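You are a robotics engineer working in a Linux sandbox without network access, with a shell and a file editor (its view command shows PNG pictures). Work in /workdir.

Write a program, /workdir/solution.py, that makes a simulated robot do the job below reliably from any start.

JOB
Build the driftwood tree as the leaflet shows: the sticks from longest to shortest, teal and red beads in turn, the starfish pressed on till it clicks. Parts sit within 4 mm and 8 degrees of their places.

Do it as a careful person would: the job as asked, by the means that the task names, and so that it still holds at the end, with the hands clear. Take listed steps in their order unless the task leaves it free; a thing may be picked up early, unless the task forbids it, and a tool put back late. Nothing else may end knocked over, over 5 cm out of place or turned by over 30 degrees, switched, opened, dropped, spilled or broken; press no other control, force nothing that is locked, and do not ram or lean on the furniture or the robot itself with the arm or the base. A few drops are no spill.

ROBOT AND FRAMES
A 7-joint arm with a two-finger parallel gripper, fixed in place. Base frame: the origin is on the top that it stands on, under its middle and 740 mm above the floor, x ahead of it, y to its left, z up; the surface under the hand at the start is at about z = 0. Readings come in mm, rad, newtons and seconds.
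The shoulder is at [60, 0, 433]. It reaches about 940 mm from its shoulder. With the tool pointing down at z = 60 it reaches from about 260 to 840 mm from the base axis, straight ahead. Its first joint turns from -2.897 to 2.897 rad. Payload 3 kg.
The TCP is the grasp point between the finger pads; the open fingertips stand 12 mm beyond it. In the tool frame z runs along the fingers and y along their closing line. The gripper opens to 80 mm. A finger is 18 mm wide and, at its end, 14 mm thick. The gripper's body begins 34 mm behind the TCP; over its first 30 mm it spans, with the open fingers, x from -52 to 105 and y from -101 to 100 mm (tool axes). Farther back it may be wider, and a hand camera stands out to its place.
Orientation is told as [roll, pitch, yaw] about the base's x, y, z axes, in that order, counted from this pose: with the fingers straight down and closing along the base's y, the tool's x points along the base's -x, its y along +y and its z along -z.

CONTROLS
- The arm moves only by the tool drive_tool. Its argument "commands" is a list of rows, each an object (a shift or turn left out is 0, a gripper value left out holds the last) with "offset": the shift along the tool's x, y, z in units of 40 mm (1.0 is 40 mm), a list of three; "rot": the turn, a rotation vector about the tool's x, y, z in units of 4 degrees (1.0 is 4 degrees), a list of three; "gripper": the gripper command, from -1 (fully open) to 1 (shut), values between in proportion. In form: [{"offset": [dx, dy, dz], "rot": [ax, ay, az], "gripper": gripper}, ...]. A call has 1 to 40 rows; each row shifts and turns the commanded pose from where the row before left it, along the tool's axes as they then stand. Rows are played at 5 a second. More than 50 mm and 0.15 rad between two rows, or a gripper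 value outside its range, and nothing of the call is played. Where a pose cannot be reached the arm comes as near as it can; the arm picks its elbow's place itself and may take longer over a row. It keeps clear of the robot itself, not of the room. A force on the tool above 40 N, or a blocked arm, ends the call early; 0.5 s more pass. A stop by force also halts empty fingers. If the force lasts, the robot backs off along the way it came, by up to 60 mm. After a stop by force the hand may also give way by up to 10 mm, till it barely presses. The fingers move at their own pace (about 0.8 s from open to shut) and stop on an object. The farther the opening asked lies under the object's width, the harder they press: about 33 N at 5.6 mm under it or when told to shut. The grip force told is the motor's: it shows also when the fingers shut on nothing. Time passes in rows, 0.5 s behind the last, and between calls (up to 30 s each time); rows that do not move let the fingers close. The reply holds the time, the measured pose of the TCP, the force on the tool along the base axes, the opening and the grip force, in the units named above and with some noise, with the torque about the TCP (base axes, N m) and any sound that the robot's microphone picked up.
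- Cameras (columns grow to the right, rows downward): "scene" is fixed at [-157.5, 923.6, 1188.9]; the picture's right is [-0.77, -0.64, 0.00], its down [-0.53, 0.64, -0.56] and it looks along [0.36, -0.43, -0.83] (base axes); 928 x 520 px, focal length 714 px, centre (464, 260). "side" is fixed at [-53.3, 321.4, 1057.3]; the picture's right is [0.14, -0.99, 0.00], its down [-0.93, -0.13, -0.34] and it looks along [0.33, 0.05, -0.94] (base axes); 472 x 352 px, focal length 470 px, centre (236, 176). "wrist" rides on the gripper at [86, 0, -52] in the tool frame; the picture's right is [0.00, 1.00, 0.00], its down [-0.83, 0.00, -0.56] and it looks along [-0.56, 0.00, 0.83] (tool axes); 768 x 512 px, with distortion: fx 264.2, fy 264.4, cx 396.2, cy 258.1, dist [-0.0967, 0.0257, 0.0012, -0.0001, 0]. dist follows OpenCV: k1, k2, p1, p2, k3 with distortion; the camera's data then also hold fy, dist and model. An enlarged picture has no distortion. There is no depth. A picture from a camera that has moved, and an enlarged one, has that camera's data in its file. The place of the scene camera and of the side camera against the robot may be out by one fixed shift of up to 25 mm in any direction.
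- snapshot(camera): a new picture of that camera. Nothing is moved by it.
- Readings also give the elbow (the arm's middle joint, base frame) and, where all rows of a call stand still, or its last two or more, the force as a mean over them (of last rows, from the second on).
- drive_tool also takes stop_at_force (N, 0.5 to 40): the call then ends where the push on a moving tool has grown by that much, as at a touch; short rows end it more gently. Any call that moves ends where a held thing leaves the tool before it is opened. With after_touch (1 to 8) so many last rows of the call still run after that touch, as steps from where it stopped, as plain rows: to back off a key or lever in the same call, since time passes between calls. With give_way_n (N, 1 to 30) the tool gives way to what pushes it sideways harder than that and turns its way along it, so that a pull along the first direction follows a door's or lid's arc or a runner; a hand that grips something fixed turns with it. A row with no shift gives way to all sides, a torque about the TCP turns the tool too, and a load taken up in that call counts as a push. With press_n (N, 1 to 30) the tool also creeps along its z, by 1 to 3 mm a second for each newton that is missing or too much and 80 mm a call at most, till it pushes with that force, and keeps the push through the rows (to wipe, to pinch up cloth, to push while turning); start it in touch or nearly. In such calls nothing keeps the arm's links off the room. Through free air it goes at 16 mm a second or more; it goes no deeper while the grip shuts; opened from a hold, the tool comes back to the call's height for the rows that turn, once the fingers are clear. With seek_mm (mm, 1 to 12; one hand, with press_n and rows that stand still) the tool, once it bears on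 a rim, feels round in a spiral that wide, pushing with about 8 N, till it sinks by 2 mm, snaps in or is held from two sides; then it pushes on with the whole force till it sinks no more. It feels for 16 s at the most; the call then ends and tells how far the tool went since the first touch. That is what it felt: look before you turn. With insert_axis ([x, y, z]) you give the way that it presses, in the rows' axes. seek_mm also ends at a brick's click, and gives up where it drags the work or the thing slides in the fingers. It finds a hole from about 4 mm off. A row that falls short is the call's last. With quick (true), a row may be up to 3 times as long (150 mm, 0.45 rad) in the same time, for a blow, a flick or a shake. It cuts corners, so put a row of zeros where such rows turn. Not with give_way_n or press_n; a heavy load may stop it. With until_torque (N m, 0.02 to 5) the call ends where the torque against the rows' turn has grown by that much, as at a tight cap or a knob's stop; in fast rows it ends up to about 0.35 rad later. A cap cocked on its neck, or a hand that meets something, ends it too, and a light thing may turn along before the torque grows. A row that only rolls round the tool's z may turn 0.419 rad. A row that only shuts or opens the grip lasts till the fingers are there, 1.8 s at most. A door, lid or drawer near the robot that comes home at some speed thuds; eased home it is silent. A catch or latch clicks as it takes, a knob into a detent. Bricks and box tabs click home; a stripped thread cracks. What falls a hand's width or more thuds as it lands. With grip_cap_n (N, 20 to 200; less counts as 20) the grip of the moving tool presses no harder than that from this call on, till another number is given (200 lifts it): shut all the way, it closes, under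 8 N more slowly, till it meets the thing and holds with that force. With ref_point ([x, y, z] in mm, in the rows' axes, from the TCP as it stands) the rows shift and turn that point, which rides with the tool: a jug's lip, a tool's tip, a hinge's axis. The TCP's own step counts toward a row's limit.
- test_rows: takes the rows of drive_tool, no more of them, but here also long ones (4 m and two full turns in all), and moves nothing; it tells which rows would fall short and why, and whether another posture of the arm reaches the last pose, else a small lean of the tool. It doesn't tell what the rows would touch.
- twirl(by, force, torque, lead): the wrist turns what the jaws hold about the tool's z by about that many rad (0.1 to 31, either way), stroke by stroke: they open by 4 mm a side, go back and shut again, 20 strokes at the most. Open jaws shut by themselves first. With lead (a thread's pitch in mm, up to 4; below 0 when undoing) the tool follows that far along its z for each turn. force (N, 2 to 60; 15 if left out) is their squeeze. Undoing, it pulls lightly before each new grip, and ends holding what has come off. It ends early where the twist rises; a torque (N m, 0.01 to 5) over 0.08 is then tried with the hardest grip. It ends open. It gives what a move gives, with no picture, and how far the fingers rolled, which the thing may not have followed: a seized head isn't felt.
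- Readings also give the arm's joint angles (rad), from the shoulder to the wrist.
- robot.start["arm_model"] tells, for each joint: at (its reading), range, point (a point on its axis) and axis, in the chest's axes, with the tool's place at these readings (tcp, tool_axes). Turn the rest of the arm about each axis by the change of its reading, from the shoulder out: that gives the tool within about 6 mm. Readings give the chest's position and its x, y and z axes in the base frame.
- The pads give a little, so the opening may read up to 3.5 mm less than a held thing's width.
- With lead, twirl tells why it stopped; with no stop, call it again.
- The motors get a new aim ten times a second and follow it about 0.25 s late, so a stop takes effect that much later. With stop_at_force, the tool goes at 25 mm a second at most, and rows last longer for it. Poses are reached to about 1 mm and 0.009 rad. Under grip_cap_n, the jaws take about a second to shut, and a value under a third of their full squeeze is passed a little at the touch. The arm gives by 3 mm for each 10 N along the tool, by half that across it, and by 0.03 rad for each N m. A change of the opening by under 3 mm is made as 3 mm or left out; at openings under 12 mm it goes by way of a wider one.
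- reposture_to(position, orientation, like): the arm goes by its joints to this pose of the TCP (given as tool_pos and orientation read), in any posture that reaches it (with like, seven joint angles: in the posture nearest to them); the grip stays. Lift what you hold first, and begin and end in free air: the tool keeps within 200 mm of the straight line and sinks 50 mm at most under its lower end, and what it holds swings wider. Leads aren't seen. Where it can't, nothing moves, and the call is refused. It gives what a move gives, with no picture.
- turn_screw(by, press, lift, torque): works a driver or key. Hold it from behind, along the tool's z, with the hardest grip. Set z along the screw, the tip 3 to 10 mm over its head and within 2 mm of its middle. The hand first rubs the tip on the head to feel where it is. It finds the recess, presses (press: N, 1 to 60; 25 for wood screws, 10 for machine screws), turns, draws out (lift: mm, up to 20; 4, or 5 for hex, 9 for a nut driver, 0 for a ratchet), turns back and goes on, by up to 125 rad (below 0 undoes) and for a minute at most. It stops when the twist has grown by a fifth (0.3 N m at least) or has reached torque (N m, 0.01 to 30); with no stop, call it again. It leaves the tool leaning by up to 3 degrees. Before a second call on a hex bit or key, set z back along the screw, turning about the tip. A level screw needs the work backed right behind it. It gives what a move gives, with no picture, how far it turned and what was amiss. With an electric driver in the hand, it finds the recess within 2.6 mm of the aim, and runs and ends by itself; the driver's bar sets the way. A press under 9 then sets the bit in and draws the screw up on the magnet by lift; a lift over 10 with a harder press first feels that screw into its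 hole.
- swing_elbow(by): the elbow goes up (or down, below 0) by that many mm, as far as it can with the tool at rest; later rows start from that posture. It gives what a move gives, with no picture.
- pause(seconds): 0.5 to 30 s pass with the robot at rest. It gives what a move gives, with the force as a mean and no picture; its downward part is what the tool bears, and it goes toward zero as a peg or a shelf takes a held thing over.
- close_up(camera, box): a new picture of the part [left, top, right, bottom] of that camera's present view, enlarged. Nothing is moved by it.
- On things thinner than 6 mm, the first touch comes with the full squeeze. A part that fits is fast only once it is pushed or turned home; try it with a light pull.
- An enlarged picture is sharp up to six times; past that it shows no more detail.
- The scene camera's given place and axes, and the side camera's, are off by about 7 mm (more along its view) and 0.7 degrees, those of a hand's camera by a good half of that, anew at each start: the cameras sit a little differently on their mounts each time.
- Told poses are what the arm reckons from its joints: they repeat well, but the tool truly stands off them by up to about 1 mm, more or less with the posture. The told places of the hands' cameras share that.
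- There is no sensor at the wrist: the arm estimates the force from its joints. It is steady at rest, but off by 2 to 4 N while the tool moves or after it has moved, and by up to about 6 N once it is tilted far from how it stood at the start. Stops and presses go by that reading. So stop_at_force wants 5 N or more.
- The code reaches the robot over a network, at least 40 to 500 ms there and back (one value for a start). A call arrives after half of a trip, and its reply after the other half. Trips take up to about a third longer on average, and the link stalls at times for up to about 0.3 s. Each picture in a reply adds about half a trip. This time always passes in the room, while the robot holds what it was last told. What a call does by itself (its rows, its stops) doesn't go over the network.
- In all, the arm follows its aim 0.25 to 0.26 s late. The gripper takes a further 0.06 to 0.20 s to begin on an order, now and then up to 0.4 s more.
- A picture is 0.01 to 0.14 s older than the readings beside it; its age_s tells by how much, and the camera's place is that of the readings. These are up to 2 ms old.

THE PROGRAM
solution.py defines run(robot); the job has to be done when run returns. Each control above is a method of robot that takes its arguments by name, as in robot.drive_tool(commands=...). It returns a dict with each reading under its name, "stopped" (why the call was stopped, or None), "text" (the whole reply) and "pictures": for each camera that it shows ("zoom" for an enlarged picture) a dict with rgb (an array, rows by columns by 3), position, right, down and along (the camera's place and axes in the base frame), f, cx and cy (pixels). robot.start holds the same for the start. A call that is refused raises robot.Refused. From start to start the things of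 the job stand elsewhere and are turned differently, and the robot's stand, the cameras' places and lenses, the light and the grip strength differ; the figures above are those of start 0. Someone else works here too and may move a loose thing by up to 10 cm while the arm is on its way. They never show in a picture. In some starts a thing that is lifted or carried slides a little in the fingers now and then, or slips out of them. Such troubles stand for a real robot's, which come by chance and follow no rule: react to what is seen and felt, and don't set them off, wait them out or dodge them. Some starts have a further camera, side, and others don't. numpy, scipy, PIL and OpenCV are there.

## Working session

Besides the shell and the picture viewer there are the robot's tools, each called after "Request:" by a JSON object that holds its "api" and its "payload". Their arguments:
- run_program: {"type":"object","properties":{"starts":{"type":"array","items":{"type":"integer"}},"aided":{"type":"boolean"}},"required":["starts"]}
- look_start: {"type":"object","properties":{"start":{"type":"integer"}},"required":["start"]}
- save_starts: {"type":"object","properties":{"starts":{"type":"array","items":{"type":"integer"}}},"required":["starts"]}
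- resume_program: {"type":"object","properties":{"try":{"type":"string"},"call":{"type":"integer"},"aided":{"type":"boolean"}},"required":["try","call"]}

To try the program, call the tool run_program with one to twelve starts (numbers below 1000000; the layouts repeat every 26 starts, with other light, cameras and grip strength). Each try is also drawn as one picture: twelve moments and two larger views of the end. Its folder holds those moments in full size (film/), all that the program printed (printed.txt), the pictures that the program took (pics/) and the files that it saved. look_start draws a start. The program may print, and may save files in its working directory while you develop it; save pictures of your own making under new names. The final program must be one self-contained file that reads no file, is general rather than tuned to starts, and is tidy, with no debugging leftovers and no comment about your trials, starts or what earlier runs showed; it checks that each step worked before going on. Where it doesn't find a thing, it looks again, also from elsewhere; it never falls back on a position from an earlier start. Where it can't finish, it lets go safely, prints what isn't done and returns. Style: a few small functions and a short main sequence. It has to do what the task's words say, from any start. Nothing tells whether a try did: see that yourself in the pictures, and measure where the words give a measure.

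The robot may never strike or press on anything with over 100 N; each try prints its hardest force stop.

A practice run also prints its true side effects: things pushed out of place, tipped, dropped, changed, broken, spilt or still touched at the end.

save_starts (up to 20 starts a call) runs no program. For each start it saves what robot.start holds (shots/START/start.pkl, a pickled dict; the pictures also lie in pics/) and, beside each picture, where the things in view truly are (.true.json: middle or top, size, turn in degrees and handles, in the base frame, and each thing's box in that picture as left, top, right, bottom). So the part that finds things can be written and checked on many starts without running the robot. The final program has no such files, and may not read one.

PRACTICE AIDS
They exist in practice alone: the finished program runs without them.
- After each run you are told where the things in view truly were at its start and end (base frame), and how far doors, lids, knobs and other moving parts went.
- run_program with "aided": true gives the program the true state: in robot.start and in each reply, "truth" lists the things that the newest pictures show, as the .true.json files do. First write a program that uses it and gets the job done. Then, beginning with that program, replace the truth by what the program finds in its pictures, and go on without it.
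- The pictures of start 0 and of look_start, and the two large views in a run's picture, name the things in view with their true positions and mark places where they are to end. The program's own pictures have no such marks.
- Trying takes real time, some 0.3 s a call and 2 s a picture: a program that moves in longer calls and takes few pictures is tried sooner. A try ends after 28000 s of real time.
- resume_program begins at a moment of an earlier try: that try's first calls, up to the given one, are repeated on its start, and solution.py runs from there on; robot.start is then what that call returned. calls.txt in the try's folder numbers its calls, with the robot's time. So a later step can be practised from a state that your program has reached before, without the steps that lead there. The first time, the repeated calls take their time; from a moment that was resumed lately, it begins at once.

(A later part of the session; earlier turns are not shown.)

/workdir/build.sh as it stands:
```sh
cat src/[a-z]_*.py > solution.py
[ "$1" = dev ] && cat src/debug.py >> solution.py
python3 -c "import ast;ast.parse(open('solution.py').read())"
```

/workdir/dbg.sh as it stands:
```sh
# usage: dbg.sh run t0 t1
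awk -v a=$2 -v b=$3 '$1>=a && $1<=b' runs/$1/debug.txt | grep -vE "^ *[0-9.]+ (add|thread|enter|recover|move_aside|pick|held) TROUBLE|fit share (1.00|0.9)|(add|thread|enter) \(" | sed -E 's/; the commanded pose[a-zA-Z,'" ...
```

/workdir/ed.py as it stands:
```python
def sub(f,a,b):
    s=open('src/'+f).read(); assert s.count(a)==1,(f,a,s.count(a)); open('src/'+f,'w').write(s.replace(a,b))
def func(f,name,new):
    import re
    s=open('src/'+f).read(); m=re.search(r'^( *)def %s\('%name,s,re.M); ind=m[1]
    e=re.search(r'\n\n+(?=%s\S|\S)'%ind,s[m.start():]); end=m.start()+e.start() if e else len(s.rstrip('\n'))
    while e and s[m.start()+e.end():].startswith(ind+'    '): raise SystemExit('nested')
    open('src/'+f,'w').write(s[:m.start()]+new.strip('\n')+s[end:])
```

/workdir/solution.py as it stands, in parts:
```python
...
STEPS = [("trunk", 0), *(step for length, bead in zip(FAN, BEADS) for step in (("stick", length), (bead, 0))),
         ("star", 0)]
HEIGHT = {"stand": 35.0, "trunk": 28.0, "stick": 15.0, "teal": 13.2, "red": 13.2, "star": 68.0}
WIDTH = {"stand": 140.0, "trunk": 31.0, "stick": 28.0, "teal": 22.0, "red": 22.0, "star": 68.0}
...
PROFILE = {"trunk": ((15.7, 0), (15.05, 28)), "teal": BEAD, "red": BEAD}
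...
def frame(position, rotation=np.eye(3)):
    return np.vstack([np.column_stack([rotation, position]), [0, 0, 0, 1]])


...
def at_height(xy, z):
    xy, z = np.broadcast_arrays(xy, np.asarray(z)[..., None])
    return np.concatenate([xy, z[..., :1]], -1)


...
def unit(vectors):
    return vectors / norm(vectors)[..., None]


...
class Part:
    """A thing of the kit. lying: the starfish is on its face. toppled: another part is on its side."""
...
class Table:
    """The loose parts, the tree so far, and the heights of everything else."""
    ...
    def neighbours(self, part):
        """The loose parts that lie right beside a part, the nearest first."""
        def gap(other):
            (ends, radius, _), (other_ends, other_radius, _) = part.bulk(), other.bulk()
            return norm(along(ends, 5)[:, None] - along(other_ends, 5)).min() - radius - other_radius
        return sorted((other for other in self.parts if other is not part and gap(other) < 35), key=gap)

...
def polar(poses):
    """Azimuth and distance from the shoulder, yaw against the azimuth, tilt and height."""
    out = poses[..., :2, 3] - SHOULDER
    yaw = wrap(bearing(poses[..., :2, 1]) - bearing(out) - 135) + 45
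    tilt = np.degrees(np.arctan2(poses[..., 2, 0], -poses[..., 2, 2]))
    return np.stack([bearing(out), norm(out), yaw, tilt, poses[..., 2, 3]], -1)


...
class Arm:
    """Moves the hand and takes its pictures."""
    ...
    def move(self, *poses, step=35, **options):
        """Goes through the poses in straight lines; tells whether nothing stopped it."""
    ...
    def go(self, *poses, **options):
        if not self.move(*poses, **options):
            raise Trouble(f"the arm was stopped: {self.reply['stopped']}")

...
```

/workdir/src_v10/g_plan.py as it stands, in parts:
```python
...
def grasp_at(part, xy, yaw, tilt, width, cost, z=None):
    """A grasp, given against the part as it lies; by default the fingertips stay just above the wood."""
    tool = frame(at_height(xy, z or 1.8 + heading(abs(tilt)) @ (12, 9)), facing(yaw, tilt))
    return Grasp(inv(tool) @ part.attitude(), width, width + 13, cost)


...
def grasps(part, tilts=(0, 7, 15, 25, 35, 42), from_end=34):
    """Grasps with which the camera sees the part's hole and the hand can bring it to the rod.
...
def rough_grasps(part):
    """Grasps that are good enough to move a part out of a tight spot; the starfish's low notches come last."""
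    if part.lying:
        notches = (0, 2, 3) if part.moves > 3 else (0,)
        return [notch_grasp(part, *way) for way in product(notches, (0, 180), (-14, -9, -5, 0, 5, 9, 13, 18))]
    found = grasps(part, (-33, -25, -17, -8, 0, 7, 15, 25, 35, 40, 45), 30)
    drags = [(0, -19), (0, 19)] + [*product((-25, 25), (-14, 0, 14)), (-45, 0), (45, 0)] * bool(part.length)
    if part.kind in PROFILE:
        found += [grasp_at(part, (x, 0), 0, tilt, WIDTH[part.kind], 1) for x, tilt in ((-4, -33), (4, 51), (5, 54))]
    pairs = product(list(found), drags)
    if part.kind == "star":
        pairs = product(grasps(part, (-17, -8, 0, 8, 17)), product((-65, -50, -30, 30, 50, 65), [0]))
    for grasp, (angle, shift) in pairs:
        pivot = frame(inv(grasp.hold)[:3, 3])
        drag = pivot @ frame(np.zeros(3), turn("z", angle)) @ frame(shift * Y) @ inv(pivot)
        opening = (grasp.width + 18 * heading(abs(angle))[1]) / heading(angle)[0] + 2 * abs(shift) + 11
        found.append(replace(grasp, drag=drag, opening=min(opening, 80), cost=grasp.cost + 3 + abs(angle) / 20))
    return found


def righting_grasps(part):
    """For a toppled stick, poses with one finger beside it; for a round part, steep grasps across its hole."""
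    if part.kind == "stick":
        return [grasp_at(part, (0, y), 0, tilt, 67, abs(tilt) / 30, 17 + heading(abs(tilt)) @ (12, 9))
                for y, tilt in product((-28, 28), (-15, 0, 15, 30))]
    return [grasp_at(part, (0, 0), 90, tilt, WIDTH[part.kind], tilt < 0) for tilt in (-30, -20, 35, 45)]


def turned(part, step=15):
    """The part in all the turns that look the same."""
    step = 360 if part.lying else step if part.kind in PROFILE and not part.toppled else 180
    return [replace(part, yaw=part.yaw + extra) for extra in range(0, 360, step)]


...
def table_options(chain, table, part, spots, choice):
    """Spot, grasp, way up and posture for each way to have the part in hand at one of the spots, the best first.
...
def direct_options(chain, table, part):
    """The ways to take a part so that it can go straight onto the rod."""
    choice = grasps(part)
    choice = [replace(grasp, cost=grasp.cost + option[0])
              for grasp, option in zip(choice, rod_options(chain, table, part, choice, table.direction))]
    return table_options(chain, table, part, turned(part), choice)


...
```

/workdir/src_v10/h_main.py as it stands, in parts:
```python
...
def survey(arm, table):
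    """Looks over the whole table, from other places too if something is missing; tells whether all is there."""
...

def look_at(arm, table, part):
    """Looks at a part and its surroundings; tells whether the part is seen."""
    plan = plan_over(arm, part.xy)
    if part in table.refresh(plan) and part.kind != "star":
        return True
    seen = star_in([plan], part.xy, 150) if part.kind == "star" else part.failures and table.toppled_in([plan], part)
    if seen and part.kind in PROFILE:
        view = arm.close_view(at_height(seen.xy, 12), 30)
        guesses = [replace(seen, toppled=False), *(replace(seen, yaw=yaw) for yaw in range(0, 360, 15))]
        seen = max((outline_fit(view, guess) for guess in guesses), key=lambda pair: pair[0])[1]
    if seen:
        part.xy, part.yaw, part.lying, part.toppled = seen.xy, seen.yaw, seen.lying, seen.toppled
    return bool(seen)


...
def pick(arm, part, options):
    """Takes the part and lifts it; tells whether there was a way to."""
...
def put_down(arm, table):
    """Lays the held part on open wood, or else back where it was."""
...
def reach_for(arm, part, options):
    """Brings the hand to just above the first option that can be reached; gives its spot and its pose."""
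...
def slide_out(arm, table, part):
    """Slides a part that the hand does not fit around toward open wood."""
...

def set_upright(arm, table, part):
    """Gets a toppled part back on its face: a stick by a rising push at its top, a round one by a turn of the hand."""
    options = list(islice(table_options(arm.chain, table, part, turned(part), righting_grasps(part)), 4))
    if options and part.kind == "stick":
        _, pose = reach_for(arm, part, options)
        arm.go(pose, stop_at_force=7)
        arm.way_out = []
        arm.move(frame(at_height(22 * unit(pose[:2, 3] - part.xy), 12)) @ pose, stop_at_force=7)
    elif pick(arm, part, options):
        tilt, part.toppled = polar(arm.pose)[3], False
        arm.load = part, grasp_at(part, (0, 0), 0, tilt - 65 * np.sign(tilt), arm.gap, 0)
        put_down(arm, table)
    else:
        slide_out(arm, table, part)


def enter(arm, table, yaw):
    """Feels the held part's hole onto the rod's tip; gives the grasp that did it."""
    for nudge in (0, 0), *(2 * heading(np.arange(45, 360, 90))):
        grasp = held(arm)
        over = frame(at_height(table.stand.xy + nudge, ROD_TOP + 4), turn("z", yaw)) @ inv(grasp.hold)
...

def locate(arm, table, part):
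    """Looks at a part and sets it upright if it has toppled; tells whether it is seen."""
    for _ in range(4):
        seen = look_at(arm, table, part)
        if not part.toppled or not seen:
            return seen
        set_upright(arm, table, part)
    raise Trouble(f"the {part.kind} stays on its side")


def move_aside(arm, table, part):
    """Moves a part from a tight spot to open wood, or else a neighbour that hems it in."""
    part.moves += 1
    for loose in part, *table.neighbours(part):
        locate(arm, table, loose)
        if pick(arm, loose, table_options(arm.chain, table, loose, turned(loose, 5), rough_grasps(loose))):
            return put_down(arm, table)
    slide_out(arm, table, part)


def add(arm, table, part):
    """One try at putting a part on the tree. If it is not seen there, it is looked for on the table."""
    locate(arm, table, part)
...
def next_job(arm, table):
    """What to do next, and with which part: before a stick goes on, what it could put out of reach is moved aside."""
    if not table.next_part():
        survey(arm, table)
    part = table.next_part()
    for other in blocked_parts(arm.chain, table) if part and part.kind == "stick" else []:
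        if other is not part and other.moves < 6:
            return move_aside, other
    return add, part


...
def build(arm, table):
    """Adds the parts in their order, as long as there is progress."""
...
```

```bash
cd /workdir && python3 - <<'E'
from ed import *
sub('g_plan.py','''    found = grasps(part, (-33, -25''','''    if part.toppled:
        sides = [(0, HEIGHT[part.kind]), (90, WIDTH[part.kind])] * (part.kind in PROFILE)
        return [grasp_at(part, (0, 0), yaw, tilt, width, abs(tilt) / 30)
                for (yaw, width), tilt in product(sides, (-33, -25, -17, -8, 0, 8, 17, 25, 35, 45))]
    found = grasps(part, (-33, -25''')
func('h_main.py','set_upright','''
def set_upright(arm, table, part):
    """Gets a toppled part back on its face, and tells whether there was room to.

    A stick gets a rising push at its top; a round part is taken up and turned by the hand.
    """
    options = list(islice(table_options(arm.chain, table, part, turned(part), righting_grasps(part)), 4))
    if options and part.kind == "stick":
        _, pose = reach_for(arm, part, options)
        arm.go(pose, stop_at_force=7)
        arm.way_out = []
        arm.move(frame(at_height(22 * unit(pose[:2, 3] - part.xy), 12)) @ pose, stop_at_force=7)
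    elif pick(arm, part, options):
        tilt, part.toppled = polar(arm.pose)[3], False
        arm.load = part, grasp_at(part, (0, 0), 0, tilt - 65 * np.sign(tilt), arm.gap, 0)
        put_down(arm, table)
    else:
        return False
    return True
''')
s=open('src/h_main.py').read()
a=s.index('def locate('); b=s.index('def move_aside(')
open('src/h_main.py','w').write(s[:a]+s[b:])
func('h_main.py','move_aside','''
def move_aside(arm, table, part):
    """Sets a part upright, or moves it from a tight spot to open wood; or else a neighbour that hems it in."""
    part.moves += 1
    for loose in part, *table.neighbours(part):
        look_at(arm, table, loose)
        if loose.toppled and set_upright(arm, table, loose):
            return
        if pick(arm, loose, table_options(arm.chain, table, loose, turned(loose, 5), rough_grasps(loose))):
            return put_down(arm, table)
    slide_out(arm, table, part)
''')
sub('h_main.py','''    locate(arm, table, part)
    if not pick(arm, part, direct_options(arm.chain, table, part)):''','''    look_at(arm, table, part)
    if part.toppled or not pick(arm, part, direct_options(arm.chain, table, part)):''')
E
cat > x2.py <<'E'

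def run(robot):
    arm, table = Arm(robot), Table()
    STEPS.pop(0); survey(arm, table); STEPS.insert(0, ("trunk", 0))
    table.parts.append(Part("trunk", np.array([440., 520]), failures=1))
    table.direction = 0
    del STEPS[1:]
    build(arm, table)
    print(len(table.tree))
E
cat src/[a-z]_*.py x2.py src/debug.py > solution.py
```

```text
(no output)
```

Request:
{"api": "resume_program", "payload": {"try": "046_start226", "call": 63}}

```text
start 226: the program ran to its end; ended at 184 s after 0 calls; force stops 0; side effects: none; picture: runs/047_start226/film.png
truly, at the start (base frame, mm): stone tree stand middle [299.0, 386.0, 137.0], turned 176.0 degrees; trunk piece middle [209.0, 498.0, 14.0], turned 95.0 degrees; driftwood stick middle [336.0, 565.0, 8.0], turned -3.0 degrees; teal bead middle [457.0, 391.0, 7.0], turned 18.0 degrees; driftwood stick middle [245.0, 165.0, 8.0], turned 23.0 degrees; red bead middle [157.0, 434.0, 7.0], turned -66.0 degrees; driftwood stick middle [204.0, 739.0, 8.0], turned 32.0 degrees; teal bead middle [461.0, 298.0, 7.0], turned 162.0 degrees; driftwood stick middle [356.0, 502.0, 8.0], turned -173.0 degrees; red bead middle [272.0, 280.0, 7.0], turned 137.0 degrees; driftwood stick middle [269.0, 48.0, 8.0], turned -24.0 degrees; teal bead middle [491.0, 67.0, 7.0], turned -160.0 degrees; driftwood stick middle [319.0, 620.0, 8.0], turned 179.0 degrees; red bead middle [154.0, 333.0, 7.0], turned 114.0 degrees; driftwood stick middle [244.0, -54.0, 8.0], turned 152.0 degrees; teal bead middle [439.0, 71.0, 7.0], turned -54.0 degrees
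truly, at the end (base frame, mm): stone tree stand middle [299.0, 386.0, 137.0], turned 176.0 degrees; trunk piece middle [453.0, 539.0, 14.0], turned -95.0 degrees; driftwood stick middle [336.0, 566.0, 8.0], turned -1.0 degrees; teal bead middle [457.0, 391.0, 7.0], turned 18.0 degrees; driftwood stick middle [245.0, 165.0, 8.0], turned 23.0 degrees; red bead middle [157.0, 434.0, 7.0], turned -66.0 degrees; driftwood stick middle [204.0, 739.0, 8.0], turned 32.0 degrees; teal bead middle [461.0, 298.0, 7.0], turned 162.0 degrees; driftwood stick middle [356.0, 501.0, 8.0], turned -175.0 degrees; red bead middle [272.0, 280.0, 7.0], turned 137.0 degrees; driftwood stick middle [269.0, 48.0, 8.0], turned -24.0 degrees; teal bead middle [491.0, 67.0, 7.0], turned -160.0 degrees; driftwood stick middle [319.0, 620.0, 8.0], turned 179.0 degrees; red bead middle [154.0, 333.0, 7.0], turned 114.0 degrees; driftwood stick middle [244.0, -54.0, 8.0], turned 152.0 degrees; teal bead middle [439.0, 71.0, 7.0], turned -54.0 degrees
ast):
  File "solution.py", line 1624, in run
    _run(Proxy(robot)); verdict(robot)
    ~~~~^^^^^^^^^^^^^^
  File "solution.py", line 1538, in run
    arm, table = Arm(robot), Table()
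                 ~~~^^^^^^^
  File "solution.py", line 787, in __init__
    self.lens = View(robot.start["pictures"]["wrist"], 80, self.mount)
                     ~~~~~~~~~~~~~~~~~~~~~~~^^^^^^^^^
KeyError: 'wrist'
```

Request:
{"api": "resume_program", "payload": {"try": "046_start226", "call": 64}}

```text
start 226: the program ran to its end; ended at 1756 s after 569 calls; force stops 1, the hardest at 40 N; side effects: none; picture: runs/048_start226/film.png
truly, at the start (base frame, mm): stone tree stand middle [299.0, 386.0, 137.0], turned 176.0 degrees; trunk piece middle [209.0, 498.0, 14.0], turned 95.0 degrees; driftwood stick middle [336.0, 565.0, 8.0], turned -3.0 degrees; teal bead middle [457.0, 391.0, 7.0], turned 18.0 degrees; driftwood stick middle [245.0, 165.0, 8.0], turned 23.0 degrees; red bead middle [157.0, 434.0, 7.0], turned -66.0 degrees; driftwood stick middle [204.0, 739.0, 8.0], turned 32.0 degrees; teal bead middle [461.0, 298.0, 7.0], turned 162.0 degrees; driftwood stick middle [356.0, 502.0, 8.0], turned -173.0 degrees; red bead middle [272.0, 280.0, 7.0], turned 137.0 degrees; driftwood stick middle [269.0, 48.0, 8.0], turned -24.0 degrees; teal bead middle [491.0, 67.0, 7.0], turned -160.0 degrees; driftwood stick middle [319.0, 620.0, 8.0], turned 179.0 degrees; red bead middle [154.0, 333.0, 7.0], turned 114.0 degrees; driftwood stick middle [244.0, -54.0, 8.0], turned 152.0 degrees; teal bead middle [439.0, 71.0, 7.0], turned -54.0 degrees
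truly, at the end (base frame, mm): stone tree stand middle [299.0, 386.0, 137.0], turned 176.0 degrees; trunk piece middle [519.0, -56.0, 14.0], turned -120.0 degrees; driftwood stick middle [335.0, 568.0, 8.0], turned -4.0 degrees; teal bead middle [457.0, 391.0, 7.0], turned 18.0 degrees; driftwood stick middle [245.0, 165.0, 8.0], turned 23.0 degrees; red bead middle [157.0, 434.0, 7.0], turned -66.0 degrees; driftwood stick middle [204.0, 739.0, 8.0], turned 32.0 degrees; teal bead middle [461.0, 298.0, 7.0], turned 162.0 degrees; driftwood stick middle [37.0, 447.0, 8.0], turned -86.0 degrees; red bead middle [272.0, 280.0, 7.0], turned 137.0 degrees; driftwood stick middle [269.0, 48.0, 8.0], turned -24.0 degrees; teal bead middle [491.0, 67.0, 7.0], turned -160.0 degrees; driftwood stick middle [319.0, 620.0, 8.0], turned 179.0 degrees; red bead middle [154.0, 333.0, 7.0], turned 114.0 degrees; driftwood stick middle [244.0, -54.0, 8.0], turned 152.0 degrees; teal bead middle [439.0, 71.0, 7.0], turned -54.0 degrees
Trying again: the trunk is not where it was seen.
Trying again: the fingers met something above the trunk.
Trying again: the trunk is not where it was seen.
Trying again: the fingers did not close on the trunk.
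Trying again: the fingers met something above the trunk.
Trying again: the fingers met something above the trunk.
Trying again: the fingers met something above the trunk.
Trying again: the trunk is not where it was seen.
0
```

```bash
cd /workdir && sh dbg.sh 048_start226 0 1100 175 | grep -v "look_at.*view None" | head -150
```

```text
  277.9 true_mount () -> <pose [ 1.3 -2.5 -0.6] [178. 179.]> [v 13]
  277.9    fit share 0.84 shift [-2.03 -0.86  0.  ] turn [0. 0. 0.]
  277.9    fit share 0.86 shift [-2.12 -1.6   0.  ] turn [0. 0. 0.]
  277.9    fit share 0.05 shift [ 2.23 -2.2   0.  ] turn [0. 0. 0.]
  277.9    fit share 0.69 shift [-0.03 -1.9   0.  ] turn [0. 0. 0.]
  277.9    fit share 0.18 shift [-1.35  3.61  0.  ] turn [0. 0. 0.]
  277.9    fit share 0.05 shift [-3.77 -0.03  0.  ] turn [0. 0. 0.]
  277.9    fit share 0.70 shift [ 0.37 -3.96  0.  ] turn [0. 0. 0.]
  277.9    fit share 0.19 shift [2.25 0.74 0.  ] turn [0. 0. 0.]
  277.9    fit share 0.70 shift [-2.41  0.45  0.  ] turn [0. 0. 0.]
  277.9    fit share 0.11 shift [ 1.3  -1.17  0.  ] turn [0. 0. 0.]
  277.9    fit share 0.84 shift [-0.49 -1.24  0.  ] turn [0. 0. 0.]
  277.9    fit share 0.16 shift [2.3  0.12 0.  ] turn [0. 0. 0.]
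  277.9    fit share 0.14 shift [2.97 6.05 0.  ] turn [0. 0. 0.]
  277.9    fit share 0.14 shift [ 6.65 -8.32  0.  ] turn [0. 0. 0.]
  277.9    fit share 0.17 shift [-1.53  7.98  0.  ] turn [0. 0. 0.]
  277.9    fit share 0.17 shift [ 4.93 -1.66  0.  ] turn [0. 0. 0.]
  277.9    fit share 0.10 shift [5.97 2.03 0.  ] turn [0. 0. 0.]
  277.9    fit share 0.11 shift [ 6.27 -4.97  0.  ] turn [0. 0. 0.]
  277.9    fit share 0.22 shift [-1.56  3.45  0.  ] turn [0. 0. 0.]
  277.9    fit share 0.11 shift [1.83 1.08 0.  ] turn [0. 0. 0.]
  277.9    fit share 0.13 shift [-0.04 -1.68  0.  ] turn [0. 0. 0.]
  277.9    fit share 0.14 shift [-5.98 -3.13  0.  ] turn [0. 0. 0.]
  277.9    fit share 0.05 shift [ 4.13 -3.76  0.  ] turn [0. 0. 0.]
  277.9    fit share 0.05 shift [-0.91 -2.96  0.  ] turn [0. 0. 0.]
  277.9    fit share 0.10 shift [ 2.19 -1.99  0.  ] turn [0. 0. 0.]
  277.9    fit share 0.05 shift [-1.38 -6.    0.  ] turn [0. 0. 0.]
  277.9    fit share 0.08 shift [ 3.12 -3.61  0.  ] turn [0. 0. 0.]
  277.9    fit share 0.12 shift [ 4.74 -2.77  0.  ] turn [0. 0. 0.]
  277.9    fit share 0.10 shift [1.52 4.66 0.  ] turn [0. 0. 0.]
  277.9    fit share 0.05 shift [ 1.69 -7.26  0.  ] turn [0. 0. 0.]
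  277.9    fit share 0.12 shift [1.59 6.53 0.  ] turn [0. 0. 0.]
  277.9    fit share 0.05 shift [ 1.19 -7.14  0.  ] turn [0. 0. 0.]
  277.9 star_in () -> <star [448. 154.] 180 lying> [v 13]
  277.9 stock True <stand [297.3 385.7] 0> <stick258 [335.6 564.8] -1> <teal [438.4  70.3] 0> <stick228 [244.5 164.4] 23> <red [153.9 333. ] 0> <stick198 [203.3 739.2] 34> <te
  277.9 survey () -> True [v 13]
  321.6 look_at (<trunk [440. 520.] 0>) -> False [v 14]
  321.6 first_reachable () -> None [v 14]
  321.6 pick False [v 14]
  324.1 look_at (<trunk [440. 520.] 0>) -> False [v 15]
  324.1 first_reachable () -> None [v 15]
  324.1 pick False [v 15]
  327.1 look_at (<stick168 [355.2 501. ] -176>) -> True [v 16]
  335.1 first_reachable () -> (<stick168 [355.2 501. ] 4>, <grasp at [33.   0.  16.5] rv [ 0. 25.  0.] w 28.0>, (<pose [389.4 484.3  16.5] [-52.  25.]>)) [v 16]
  340.6 measured <stick168 [355.6 501.4] 4> [v 17]
  355.0 pick True [v 17]
  360.9 first_reachable () -> (<stick168 [ 36. 450.] 93>, <grasp at [32.8 -0.1 16. ] rv [ 0.  25.1  0.3] w 23.8>, (<pose [ 34.4 482.7  16. ] [-0. 25.]>)) [v 17]
  368.7    reply stopped in row 7: touch[34.3, 483.2, 15.8] [-0.4, 1.0, 3.4] 23.8 []
  368.7 touch_down () -> True [v 17]
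  374.2 put_down () -> None [v 17]
  374.2 move_aside (<trunk [440. 520.] 0>) -> None [v 17]
  378.9 look_at (<trunk [440. 520.] 0>) -> False [v 18]
  378.9 first_reachable () -> None [v 18]
  378.9 pick False [v 18]
  382.9 look_at (<trunk [440. 520.] 0>) -> False [v 19]
  386.4 first_reachable () -> (<trunk [440. 520.] 115>, <grasp at [-0.   0.  16.8] rv [ 0. 35.  0.] w 31.0>, (<pose [422.8 512.   16.8] [60. 35.]>)) [v 19]
  391.5    fit share 0.12 shift [-0.17  0.38 -0.14] turn [0. 0. 0.]
  391.5    fit share 0.11 shift [-0.19  0.96 -1.05] turn [0. 0. 0.]
  391.5    fit share 0.20 shift [ 1.13  4.98 -8.51] turn [0. 0. 0.]
  391.5 measured None [v 20]
  400.2 look_at (<trunk [440. 520.] 0>) -> False [v 21]
  496.1    fit share 0.86 shift [-2.32 -0.9   0.  ] turn [0. 0. 0.]
  496.1    fit share 0.86 shift [-3.04 -0.06  0.  ] turn [0. 0. 0.]
  496.1    fit share 0.05 shift [-4.02  0.61  0.  ] turn [0. 0. 0.]
  496.1    fit share 0.60 shift [-0.08 -0.77  0.  ] turn [0. 0. 0.]
  496.1    fit share 0.16 shift [1.08 3.68 0.  ] turn [0. 0. 0.]
  496.1    fit share 0.05 shift [-2.31  1.54  0.  ] turn [0. 0. 0.]
  496.1    fit share 0.69 shift [ 0.53 -1.3   0.  ] turn [0. 0. 0.]
  496.1    fit share 0.19 shift [1.16 0.51 0.  ] turn [0. 0. 0.]
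  496.1    fit share 0.64 shift [-0.58  0.1   0.  ] turn [0. 0. 0.]
  496.1    fit share 0.14 shift [ 5.6  -1.17  0.  ] turn [0. 0. 0.]
  496.1    fit share 0.83 shift [-1.4 -1.4  0. ] turn [0. 0. 0.]
  496.1    fit share 0.11 shift [ 4.95 -0.77  0.  ] turn [0. 0. 0.]
  496.1    fit share 0.12 shift [2.04 1.37 0.  ] turn [0. 0. 0.]
  496.1    fit share 0.15 shift [ 1.43 -8.37  0.  ] turn [0. 0. 0.]
  496.1    fit share 0.22 shift [0.8  2.19 0.  ] turn [0. 0. 0.]
  496.1    fit share 0.13 shift [6.15 4.16 0.  ] turn [0. 0. 0.]
  496.1    fit share 0.17 shift [ 9.82 -5.57  0.  ] turn [0. 0. 0.]
  496.1    fit share 0.16 shift [1.7  7.63 0.  ] turn [0. 0. 0.]
  496.1    fit share 0.12 shift [2.44 0.14 0.  ] turn [0. 0. 0.]
  496.1    fit share 0.13 shift [-7.21 -5.5   0.  ] turn [0. 0. 0.]
  496.1    fit share 0.05 shift [ 5.29 -2.33  0.  ] turn [0. 0. 0.]
  496.1    fit share 0.08 shift [0.05 2.42 0.  ] turn [0. 0. 0.]
  496.1    fit share 0.13 shift [ 3.79 -1.01  0.  ] turn [0. 0. 0.]
  496.1    fit share 0.04 shift [-1.44 -4.53  0.  ] turn [0. 0. 0.]
  496.1    fit share 0.05 shift [ 1.76 -2.61  0.  ] turn [0. 0. 0.]
  496.1    fit share 0.12 shift [ 5.17 -2.89  0.  ] turn [0. 0. 0.]
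  496.1    fit share 0.07 shift [-1.66  1.14  0.  ] turn [0. 0. 0.]
  496.1    fit share 0.04 shift [ 2.46 -8.82  0.  ] turn [0. 0. 0.]
  496.1    fit share 0.11 shift [3.13 6.58 0.  ] turn [0. 0. 0.]
  496.1    fit share 0.05 shift [ 2.89 -5.02  0.  ] turn [0. 0. 0.]
  496.1 star_in () -> <star [449. 156.] 180 lying> [v 35]
  496.1 stock True <stand [297.3 385.7] 0> <trunk [449.9 542.4] 85 toppled>
  496.1 survey () -> True [v 35]
  496.1 recover (<trunk [440. 520.] 0>) -> None [v 35]
  537.8    fit share 0.16 shift [-1.63 -3.22 -0.06] turn [-8.5  3.1 -4. ]
  537.8    fit share 0.54 shift [-0.27 -2.78 -0.11] turn [-6.8  0.6 -2.6]
  537.8    fit share 0.31 shift [ 1.68 -3.01  0.09] turn [-10.6  -0.  -10.5]
  537.8    fit share 0.20 shift [ 0.78 -0.95 -0.03] turn [-0.7 -0.7 -4.3]
  537.8    fit share 0.22 shift [-0.74 -0.82 -0.01] turn [-1.2 -1.5  1.5]
  537.8    fit share 0.23 shift [-1.76 -4.49 -0.07] turn [ 1.7  0.7 12.3]
  537.8    fit share 0.49 shift [-0.66 -2.75 -0.01] turn [0.4 0.7 6.5]
  537.8    fit share 0.49 shift [-0.4  -0.58  0.06] turn [ 0.  -0.1 -4.3]
  537.8    fit share 0.34 shift [-1.29  2.58 -0.01] turn [ -0.6  -1.4 -13.3]
  537.8    fit share 0.18 shift [-0.52 -0.1   0.03] turn [ 1.5 -2.4 -2.6]
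  537.8    fit share 0.17 shift [-1.02 -0.93  0.04] turn [-0.6  1.   0.7]
  537.8    fit share 0.26 shift [-0.23 -1.13  0.03] turn [-2.8  1.7  4.9]
  537.8    fit share 0.49 shift [ 1.15 -2.4  -0.12] turn [-6.9  0.2  9.5]
  537.8    fit share 0.53 shift [-1.89 -1.32  0.01] turn [-10.4   0.9  -3.4]
  537.8    fit share 0.23 shift [-2.53 -2.38  0.09] turn [-8.2 -0.2 -5.2]
  537.8    fit share 0.23 shift [-2.18 -2.07  0.  ] turn [-0.8 -0.  -7.4]
  537.8    fit share 0.21 shift [-0.6   0.11 -0.07] turn [-1.  -0.3  3.6]
  537.8    fit share 0.26 shift [-0.02 -0.13  0.05] turn [-0.5  0.1  9.6]
  537.8    fit share 0.42 shift [-0.09  0.06  0.  ] turn [0.2 0.6 7. ]
  537.8    fit share 0.52 shift [-0.5  -2.45  0.08] turn [ 0.1 -0.  -4.9]
  537.8    fit share 0.39 shift [-0.46 -4.26 -0.06] turn [  0.6  -1.7 -15.8]
  537.8    fit share 0.25 shift [-1.23 -1.15  0.05] turn [-2.1  5.8  1. ]
  537.8    fit share 0.21 shift [-1.24 -0.41  0.02] turn [-3.5  3.5  2.5]
  537.8    fit share 0.20 shift [-2.45 -0.27 -0.01] turn [0.1 0.4 7.6]
  537.8    fit share 0.36 shift [-3.   -1.88 -0.25] turn [-5.4  1.4  9.3]
  537.8 look_at (<trunk [452.2 541.1] -3 toppled>) -> True [v 37]
  542.1    fit share 0.19 shift [ 0.21 -1.82 -0.03] turn [-3.2  0.2 -0.5]
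  542.1    fit share 0.39 shift [ 1.38 -2.08  0.18] turn [-1.9  1.7 -1.3]
  542.1    fit share 0.24 shift [ 2.8  -2.43  0.02] turn [-9.9 -0.2 -9.3]
  542.1    fit share 0.25 shift [ 1.49 -0.95  0.06] turn [-6.1 -1.3 -5.6]
  542.1    fit share 0.24 shift [-0.03 -1.35 -0.04] turn [-1.9 -1.4  1.6]
  542.1    fit share 0.29 shift [-0.49 -5.15  0.01] turn [ 0.8  1.2 11.4]
  542.1    fit share 0.35 shift [ 0.81 -3.48  0.04] turn [1.4 3.2 5.8]
  542.1    fit share 0.51 shift [ 0.54 -0.72  0.02] turn [-0.8  4.9 -5.4]
  542.1    fit share 0.36 shift [ 0.49  1.9  -0.06] turn [ -0.3  -1.6 -13.1]
  542.1    fit share 0.25 shift [-1.89  1.75  0.06] turn [ 1.1 -1.6 -8.8]
  542.1    fit share 0.19 shift [-2.03  0.67  0.06] turn [-1.4  2.7 -4.3]
  542.1    fit share 0.28 shift [ 2.68 -2.36  0.02] turn [0.3 0.1 9.7]
  542.1    fit share 0.30 shift [ 1.21 -2.87 -0.08] turn [-9.3  0.8  4.5]
  542.1    fit share 0.42 shift [ 0.66 -1.83 -0.05] turn [-2.3  0.6 -1. ]
  542.1    fit share 0.29 shift [-2.61 -1.68 -0.03] turn [ -7.9  -1.7 -12. ]
  542.1    fit share 0.15 shift [-1.25 -1.23 -0.  ] turn [-1.7 -1.1 -3.3]
  542.1    fit share 0.31 shift [-0.68 -1.01  0.04] turn [ 0.5  0.4 -1.2]
  542.1    fit share 0.25 shift [ 1.76 -0.33  0.06] turn [ 0.6  1.8 10. ]
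  542.1    fit share 0.40 shift [ 1.36 -0.97  0.06] turn [1.3 4.  6.1]
  542.1    fit share 0.52 shift [ 0.59 -3.06  0.05] turn [-0.7  4.9 -5.2]
  542.1    fit share 0.26 shift [ 1.17 -3.89 -0.08] turn [  0.3  -1.6 -13.3]
  542.1    fit share 0.25 shift [-0.52 -1.51  0.03] turn [ 1.4 -1.9 -7.1]
  542.1    fit share 0.23 shift [-0.28 -0.52  0.08] turn [-0.6  1.4 -1.8]
  542.1    fit share 0.33 shift [-1.59 -0.61 -0.04] turn [ 1.4 -1.   9.8]
  542.1    fit share 0.40 shift [-1.27 -2.24 -0.11] turn [-3.4  1.4 10.2]
  542.1 look_at (<trunk [451.7 542.8] -95 toppled>) -> True [v 39]
  542.1 first_reachable () -> None [v 39]
  542.1 pick False [v 39]
  542.1 set_upright (<trunk [451.7 542.8] -95 toppled>) -> False [v 39]
```

```bash
cd /workdir && sh dbg.sh 048_start226 542 1800 165 | grep -vE "fit share|star_in|pick False|first_reachable \(\) -> None|recover|survey|stock" | sed -E 's/first_reachable \(\) ->/FR/; s/ +/ /g' | head -130
```

```text
 542.1 look_at (<trunk [451.7 542.8] -95 toppled>) -> True [v 39]
 542.1 set_upright (<trunk [451.7 542.8] -95 toppled>) -> False [v 39]
 552.9 FR (<trunk [451.7 542.8] -95 toppled>, <grasp at [-0. -0.7 14. ] rv [ 69.3 69.3 -69.3] w 31.0>, (<pose [451.7 542.8 13.8] [-59. 0.]>)
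 558.0 measured <trunk [455.3 541.4] -98 toppled> [v 40]
 567.0 reply stopped in row 2: touch[455.3, 540.9, 25.0] [-0.8, 0.0, 2.4] 43.9 []
 575.5 look_at (<trunk [452.3 539.3] 85 toppled>) -> True [v 42]
 936.8 look_at (<trunk [778.6 132.6] 0>) -> False [v 81]
 940.4 FR (<trunk [778.6 132.6] 270>, <grasp at [ 0. 0. 16.7] rv [ 0. 42. 0.] w 31.0>, (<pose [778.6 132.6 16.7] [-100. 42.]>)) [v 81]
 945.5 measured None [v 82]
 953.9 look_at (<trunk [778.6 132.6] 0>) -> False [v 83]
 1096.6 look_at (<trunk [ 706.4 -110.1] -3 toppled>) -> True [v 99]
 1102.7 look_at (<trunk [ 706.4 -110.1] -3 toppled>) -> False [v 100]
 1102.7 set_upright (<trunk [ 706.4 -110.1] -3 toppled>) -> False [v 100]
 1109.0 FR (<trunk [ 706.4 -110.1] -3 toppled>, <grasp at [-0. -0.7 14. ] rv [90. 0. 0.] w 28.0>, (<pose [ 706.4 -110.1 13.8] [6. 0.]>)) [v 1
 1114.3 measured <trunk [ 706.3 -109.8] -6 toppled> [v 101]
 1138.2 look_at (<trunk [ 706.4 -110.1] -3 toppled>) -> False [v 102]
 1272.5 look_at (<trunk [451.5 542.3] -94 toppled>) -> True [v 118]
 1277.0 look_at (<trunk [451.9 542.2] -95 toppled>) -> True [v 120]
 1277.0 set_upright (<trunk [451.9 542.2] -95 toppled>) -> False [v 120]
 1287.9 FR (<trunk [451.9 542.2] -95 toppled>, <grasp at [-0. -0.7 14. ] rv [ 69.3 69.3 -69.3] w 31.0>, (<pose [451.9 542.2 13.8] [-59. 0.]>)
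 1293.1 measured <trunk [453.7 539.6] -96 toppled> [v 121]
 1298.5 reply stopped in row 2: the force on the tool passed its limit at 40 N (the readings are from after the stop)[453.4, 539.7, 25.3] [-0.8, 2.1, 1.7] 44.0 []
 1307.0 look_at (<trunk [452.3 541.8] 178 toppled>) -> True [v 123]
 1311.7 look_at (<trunk [452.6 543.1] 177 toppled>) -> True [v 125]
 1315.9 look_at (<trunk [452.4 541.8] 178 toppled>) -> True [v 127]
 1315.9 set_upright (<trunk [452.4 541.8] 178 toppled>) -> False [v 127]
 1321.2 FR (<trunk [452.4 541.8] 358 toppled>, <grasp at [-0. -0.7 14. ] rv [90. 0. 0.] w 28.0>, (<pose [452.4 541.8 13.8] [-56. 0.]>)) [v 1
 1326.5 measured <trunk [452.3 540.4] -2 toppled> [v 128]
 1335.5 reply stopped in row 2: touch[452.6, 540.6, 25.0] [-1.0, 1.0, 1.2] 41.0 []
 1344.0 look_at (<trunk [452.4 541.2] 178 toppled>) -> True [v 130]
 1348.6 look_at (<trunk [452.4 539.5] 178 toppled>) -> True [v 132]
 1353.5 look_at (<trunk [452.5 542. ] -93 toppled>) -> True [v 134]
 1353.5 set_upright (<trunk [452.5 542. ] -93 toppled>) -> False [v 134]
 1358.7 FR (<trunk [452.5 542. ] -93 toppled>, <grasp at [-0. -0.7 14. ] rv [ 69.3 69.3 -69.3] w 31.0>, (<pose [452.5 542. 13.8] [-57. 0.]>)
 1363.5 measured <trunk [454. 540.6] -101 toppled> [v 135]
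 1372.8 reply stopped in row 2: touch[453.8, 541.4, 24.8] [-1.3, 0.3, 1.3] 44.0 []
 1381.5 look_at (<trunk [452.4 541.3] 178 toppled>) -> True [v 137]
 1531.3 look_at (<trunk [431.1 537.1] 0>) -> False [v 152]
 1533.8 look_at (<trunk [431.1 537.1] 0>) -> False [v 153]
 1542.5 FR (<trunk [431.1 537.1] 10>, <grasp at [-0. 0. 14.8] rv [0. 7. 0.] w 31.0>, (<pose [427.8 555.8 14.8] [-47. 7.]>)) [v 153]
 1547.2 measured None [v 154]
 1556.4 look_at (<trunk [452.3 539. ] -94 toppled>) -> True [v 156]
 1561.1 look_at (<trunk [452.3 541.7] -94 toppled>) -> True [v 158]
 1565.3 look_at (<trunk [452. 538.9] -94 toppled>) -> True [v 160]
 1565.3 set_upright (<trunk [452. 538.9] -94 toppled>) -> False [v 160]
 1575.0 FR (<trunk [414.1 506.3] -94 toppled>, <grasp at [-0. 28.5 14. ] rv [ 41.8 100.8 -100.8] w 0.0>, (<pose [452. 538.9 43. ] [-13. 0.]
 1584.3 reply stopped in row 9: touch[451.5, 538.8, 41.3] [-0.8, 0.2, 0.4] 0.0 []
 1584.3 touch_down () -> True [v 160]
 1593.6 slide_out (<trunk [414.4 506.4] -94 toppled>) -> None [v 160]
 1593.6 move_aside (<trunk [414.4 506.4] -94 toppled>) -> None [v 160]
 1599.3 look_at (<trunk [453.2 524. ] 79 toppled>) -> True [v 162]
 1603.7 look_at (<trunk [453. 523.7] -101 toppled>) -> True [v 164]
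 1603.7 set_upright (<trunk [453. 523.7] -101 toppled>) -> False [v 164]
 1615.0 FR (<trunk [405.8 507.4] -101 toppled>, <grasp at [ 0. 28.5 14. ] rv [ 52.4 90.7 -90.7] w 0.0>, (<pose [453. 523.7 43. ] [-34. 0.]>)
 1623.7 reply stopped in row 9: touch[452.3, 524.1, 41.1] [-0.3, 0.1, 1.1] 0.0 []
 1623.7 touch_down () -> True [v 164]
 1633.0 slide_out (<trunk [406.7 507.6] -101 toppled>) -> None [v 164]
 1633.0 move_aside (<trunk [406.7 507.6] -101 toppled>) -> None [v 164]
 1635.7 look_at (<trunk [445.6 512.3] 68 toppled>) -> True [v 166]
 1640.0 look_at (<trunk [445.3 511.9] 68 toppled>) -> True [v 168]
 1640.0 set_upright (<trunk [445.3 511.9] 68 toppled>) -> False [v 168]
 1645.0 FR (<trunk [445.3 511.9] 248 toppled>, <grasp at [ 0. 1.4 14. ] rv [ 81.6 81.6 -60.4] w 31.0>, (<pose [445.3 511.9 15.9] [-75. 17.]>)
 1650.2 measured <trunk [446.2 512.3] -112 toppled> [v 169]
 1662.6 pick True [v 169]
 1668.7 FR (<trunk [132. 524.] -8 toppled>, <grasp at [ 0.6 0.8 14.3] rv [ 81.6 81.6 -60.6] w 28.6>, (<pose [132.5 523.6 15.3] [ 0. 17.]>)) [v 
 1676.9 reply stopped in row 6: touch[132.8, 523.7, 15.4] [-0.4, 0.2, 2.0] 28.6 []
 1676.9 touch_down () -> True [v 169]
 1682.4 put_down () -> None [v 169]
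 1682.4 move_aside (<trunk [132. 524.] -8 toppled>) -> None [v 169]
 1687.5 look_at (<trunk [132.9 523.3] 172 toppled>) -> True [v 171]
 1693.4 look_at (<trunk [132.6 522.9] -7 toppled>) -> True [v 173]
 1701.9 FR (<trunk [132.6 522.9] 173 toppled>, <grasp at [-0. 1.7 14. ] rv [ 54.3 54.3 -77.6] w 31.0>, (<pose [132.6 522.9 16.2] [180. -20.]>)
 1706.7 measured <trunk [133.1 524.1] 172 toppled> [v 174]
 1721.5 pick True [v 174]
 1741.6 FR (<trunk [516. -56.] -7>, <grasp at [-0. 0. 16.7] rv [ 0. 44.6 0. ] w 28.6>, (<pose [516. -56. 16.7] [ 0. 45.]>)) [v 174]
 1749.2 reply stopped in row 4: touch[516.6, -55.8, 19.4] [-0.8, -0.5, 2.0] 28.6 []
 1749.2 touch_down () -> True [v 174]
 1754.7 put_down () -> None [v 174]
 1754.7 set_upright (<trunk [516. -56.] -7>) -> True [v 174]
 1754.7 move_aside (<trunk [516. -56.] -7>) -> None [v 174]
```

```bash
cd /workdir && python3 - <<'E'
from ed import *
sub('h_main.py','''            return move_aside, other
    return add, part''','''            return move_aside, other
    return move_aside if part and part.toppled else add, part''')
E
cat > x2.py <<'E'

_sits = sits
def sits(arm, table):
    raise SystemError(f"done {_sits(arm, table)}")

def run(robot):
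    arm, table = Arm(robot), Table()
    STEPS.pop(0); survey(arm, table); STEPS.insert(0, ("trunk", 0))
    table.parts.append(Part("trunk", np.array([448., 535]), failures=1))
    table.direction = 0
    build(arm, table)
E
cat src/[a-z]_*.py x2.py src/debug.py | sed 's/> 2700/> 900/' > solution.py
```

```text
(no output)
```

Request:
{"api": "resume_program", "payload": {"try": "046_start226", "call": 64}}

```text
start 226: the program ran to its end; ended at 617 s after 182 calls; force stops 0; side effects: none; picture: runs/049_start226/film.png
truly, at the start (base frame, mm): stone tree stand middle [299.0, 386.0, 137.0], turned 176.0 degrees; trunk piece middle [209.0, 498.0, 14.0], turned 95.0 degrees; driftwood stick middle [336.0, 565.0, 8.0], turned -3.0 degrees; teal bead middle [457.0, 391.0, 7.0], turned 18.0 degrees; driftwood stick middle [245.0, 165.0, 8.0], turned 23.0 degrees; red bead middle [157.0, 434.0, 7.0], turned -66.0 degrees; driftwood stick middle [204.0, 739.0, 8.0], turned 32.0 degrees; teal bead middle [461.0, 298.0, 7.0], turned 162.0 degrees; driftwood stick middle [356.0, 502.0, 8.0], turned -173.0 degrees; red bead middle [272.0, 280.0, 7.0], turned 137.0 degrees; driftwood stick middle [269.0, 48.0, 8.0], turned -24.0 degrees; teal bead middle [491.0, 67.0, 7.0], turned -160.0 degrees; driftwood stick middle [319.0, 620.0, 8.0], turned 179.0 degrees; red bead middle [154.0, 333.0, 7.0], turned 114.0 degrees; driftwood stick middle [244.0, -54.0, 8.0], turned 152.0 degrees; teal bead middle [439.0, 71.0, 7.0], turned -54.0 degrees
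truly, at the end (base frame, mm): stone tree stand middle [299.0, 386.0, 137.0], turned 176.0 degrees; trunk piece middle [299.0, 386.0, 49.0], turned -124.0 degrees; driftwood stick middle [420.0, -50.0, 8.0], turned -9.0 degrees; teal bead middle [457.0, 391.0, 7.0], turned 18.0 degrees; driftwood stick middle [245.0, 165.0, 8.0], turned 23.0 degrees; red bead middle [157.0, 434.0, 7.0], turned -66.0 degrees; driftwood stick middle [204.0, 739.0, 8.0], turned 32.0 degrees; teal bead middle [461.0, 298.0, 7.0], turned 162.0 degrees; driftwood stick middle [44.0, 387.0, 8.0], turned -86.0 degrees; red bead middle [272.0, 280.0, 7.0], turned 137.0 degrees; driftwood stick middle [269.0, 48.0, 8.0], turned -24.0 degrees; teal bead middle [491.0, 67.0, 7.0], turned -160.0 degrees; driftwood stick middle [319.0, 620.0, 8.0], turned 179.0 degrees; red bead middle [154.0, 333.0, 7.0], turned 114.0 degrees; driftwood stick middle [244.0, -54.0, 8.0], turned 152.0 degrees; teal bead middle [439.0, 71.0, 7.0], turned -54.0 degrees
ion.py", line 1571, in g
    r = f(*a, **k)
  File "solution.py", line 1457, in add
    if not (table.clicked if part.kind == "star" else sits(arm, table)):
                                                      ~~~~^^^^^^^^^^^^
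  File "solution.py", line 1571, in g
    r = f(*a, **k)
  File "solution.py", line 1539, in sits
    raise SystemError(f"done {_sits(arm, table)}")
SystemError: done True
```

```bash
cd /workdir && sh dbg.sh 049_start226 280 900 150 | grep -vE "fit share|star_in|pick False|first_reachable \(\) -> None|recover|survey|stock" | sed -E 's/first_reachable \(\) ->/FR/; s/ +/ /g' | head -60; sh build.sh; diff solution.py solution_clean_v10.py; python3 -m pyflakes solution.py 2>/dev/null; grep -n "locate" solution.py
```

```text
 321.0 look_at (<trunk [448. 535.] 0>) -> False [v 14]
 323.9 look_at (<trunk [448. 535.] 0>) -> False [v 15]
 328.9 look_at (<stick258 [335.8 565.1] 180>) -> True [v 16]
 338.5 FR (<stick258 [335.8 565.1] 360>, <grasp at [50. 0. 13.8] rv [0. 0. 0.] w 28.0>, (<pose [385.8 564.8 13.8] [-60. 0.]>
 343.9 measured <stick258 [336.4 565.2] 360> [v 17]
 358.4 pick True [v 17]
 366.4 FR (<stick258 [420. -50.] -8>, <grasp at [50.1 0.1 13.8] rv [-0. -0.1 -0.2] w 24.5>, (<pose [469.7 -56.8 13.8] [ 0. -0.]
 373.8 reply stopped in row 5: touch[470.1, -56.6, 13.9] [-0.3, 0.2, 1.5] 24.5 []
 373.8 touch_down () -> True [v 17]
 379.3 put_down () -> None [v 17]
 379.3 move_aside (<trunk [448. 535.] 0>) -> None [v 17]
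 387.1 look_at (<trunk [452.1 538.1] 177 toppled>) -> True [v 19]
 392.9 look_at (<trunk [452. 538.2] 177 toppled>) -> True [v 21]
 392.9 set_upright (<trunk [452. 538.2] 177 toppled>) -> False [v 21]
 398.1 look_at (<stick168 [355.5 501. ] -176>) -> True [v 22]
 406.6 FR (<stick168 [355.5 501. ] 4>, <grasp at [-0. 0. 16.5] rv [ 0. 25. 0.] w 28.0>, (<pose [355.5 501. 16.5] [-56. 25.]
 411.6 measured <stick168 [355.4 500.6] 4> [v 23]
 425.8 pick True [v 23]
 431.6 FR (<stick168 [ 44. 386.] 92>, <grasp at [-0.2 -0.2 16.5] rv [-0. 25. 0.1] w 26.2>, (<pose [ 44.2 385.8 16.5] [-0. 25.]
 439.4 reply stopped in row 7: touch[44.3, 386.8, 16.5] [-1.1, -0.4, 3.0] 26.2 []
 439.4 touch_down () -> True [v 23]
 444.9 put_down () -> None [v 23]
 444.9 move_aside (<trunk [452. 538.2] 177 toppled>) -> None [v 23]
 451.4 look_at (<trunk [451.8 538.2] 176 toppled>) -> True [v 25]
 451.4 set_upright (<trunk [451.8 538.2] 176 toppled>) -> False [v 25]
 462.1 FR (<trunk [451.8 538.2] 356 toppled>, <grasp at [-0. -0.7 14. ] rv [90. 0. 0.] w 28.0>, (<pose [451.8 538.2 13.8] [-58
 466.9 measured <trunk [449.4 537. ] -9 toppled> [v 26]
 478.2 pick True [v 26]
 483.6 FR (<trunk [190. 626.] 78 toppled>, <grasp at [ 0.1 -0.5 13.7] rv [89.7 -0. 0.3] w 28.4>, (<pose [189.7 626.1 14. ] [-0.
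 491.8 reply stopped in row 6: touch[189.7, 626.0, 14.2] [-0.7, -0.2, 1.7] 28.2 []
 491.8 touch_down () -> True [v 26]
 497.5 put_down () -> None [v 26]
 497.5 move_aside (<trunk [190. 626.] 78 toppled>) -> None [v 26]
 502.6 look_at (<trunk [189.1 627.3] -12 toppled>) -> True [v 28]
 509.9 FR (<trunk [189.1 627.3] -12 toppled>, <grasp at [ 0. 2.3 14. ] rv [ 94.2 94.2 -49. ] w 31.0>, (<pose [189.1 627.3 16.8
 515.1 measured <trunk [189.6 627. ] -13 toppled> [v 29]
 529.8 pick True [v 29]
 537.6 FR (<trunk [188. 624.] 228>, <grasp at [-0. 0. 16.7] rv [ 0. -30.2 0. ] w 28.6>, (<pose [188. 624. 16.7] [150. -3
 545.5 reply stopped in row 5: touch[188.3, 624.4, 19.0] [-0.5, -0.4, 2.5] 28.6 []
 545.5 touch_down () -> True [v 29]
 551.4 put_down () -> None [v 29]
 551.4 set_upright (<trunk [188. 624.] 228>) -> True [v 29]
 551.4 move_aside (<trunk [188. 624.] 228>) -> None [v 29]
 554.8 look_at (<trunk [192.1 628.3] 0>) -> True [v 30]
 563.2 FR (<trunk [192.1 628.3] 30>, <grasp at [ 0. 0. 16.7] rv [ 0. 42. 0.] w 31.0>, (<pose [192.1 628.3 16.7] [-48. 42.]>)
 568.5 measured <trunk [191.8 628. ] 30> [v 31]
 583.8 pick True [v 31]
 587.1 held <grasp at [-0.8 0.1 16.4] rv [ 0. 41.9 -0.1] w 30.8> [v 32]
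 592.6 rod_fit () -> [298.61 385.06] [v 34]
 592.6 held <grasp at [-0.7 -0.4 16.1] rv [ 0. 41.9 -0.1] w 30.8> [v 35]
 609.4 reply None thud [297.8, 384.7, 183.5] [-0.8, -0.5, 2.0] 43.7 []
 615.7 Traceback (most recent call last):
953,956d952
<     if part.toppled:
<         sides = [(0, HEIGHT[part.kind]), (90, WIDTH[part.kind])] * (part.kind in PROFILE)
<         return [grasp_at(part, (0, 0), yaw, tilt, width, abs(tilt) / 30)
<                 for (yaw, width), tilt in product(sides, (-33, -25, -17, -8, 0, 8, 17, 25, 35, 45))]
1335,1338c1331
<     """Gets a toppled part back on its face, and tells whether there was room to.
< 
<     A stick gets a rising push at its top; a round part is taken up and turned by the hand.
<     """
---
>     """Gets a toppled part back on its face: a stick by a rising push at its top, a round one by a turn of the hand."""
1350,1351c1343
<         return False
<     return True
---
>         slide_out(arm, table, part)
1437a1430,1439
> def locate(arm, table, part):
>     """Looks at a part and sets it upright if it has toppled; tells whether it is seen."""
>     for _ in range(4):
>         seen = look_at(arm, table, part)
>         if not part.toppled or not seen:
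>             return seen
>         set_upright(arm, table, part)
>     raise Trouble(f"the {part.kind} stays on its side")
> 
> 
1439c1441
<     """Sets a part upright, or moves it from a tight spot to open wood; or else a neighbour that hems it in."""
---
>     """Moves a part from a tight spot to open wood, or else a neighbour that hems it in."""
1442,1444c1444
<         look_at(arm, table, loose)
<         if loose.toppled and set_upright(arm, table, loose):
<             return
---
>         locate(arm, table, loose)
1452,1453c1452,1453
<     look_at(arm, table, part)
<     if part.toppled or not pick(arm, part, direct_options(arm.chain, table, part)):
---
>     locate(arm, table, part)
>     if not pick(arm, part, direct_options(arm.chain, table, part)):
1475c1475
<     return move_aside if part and part.toppled else add, part
---
>     return add, part
```

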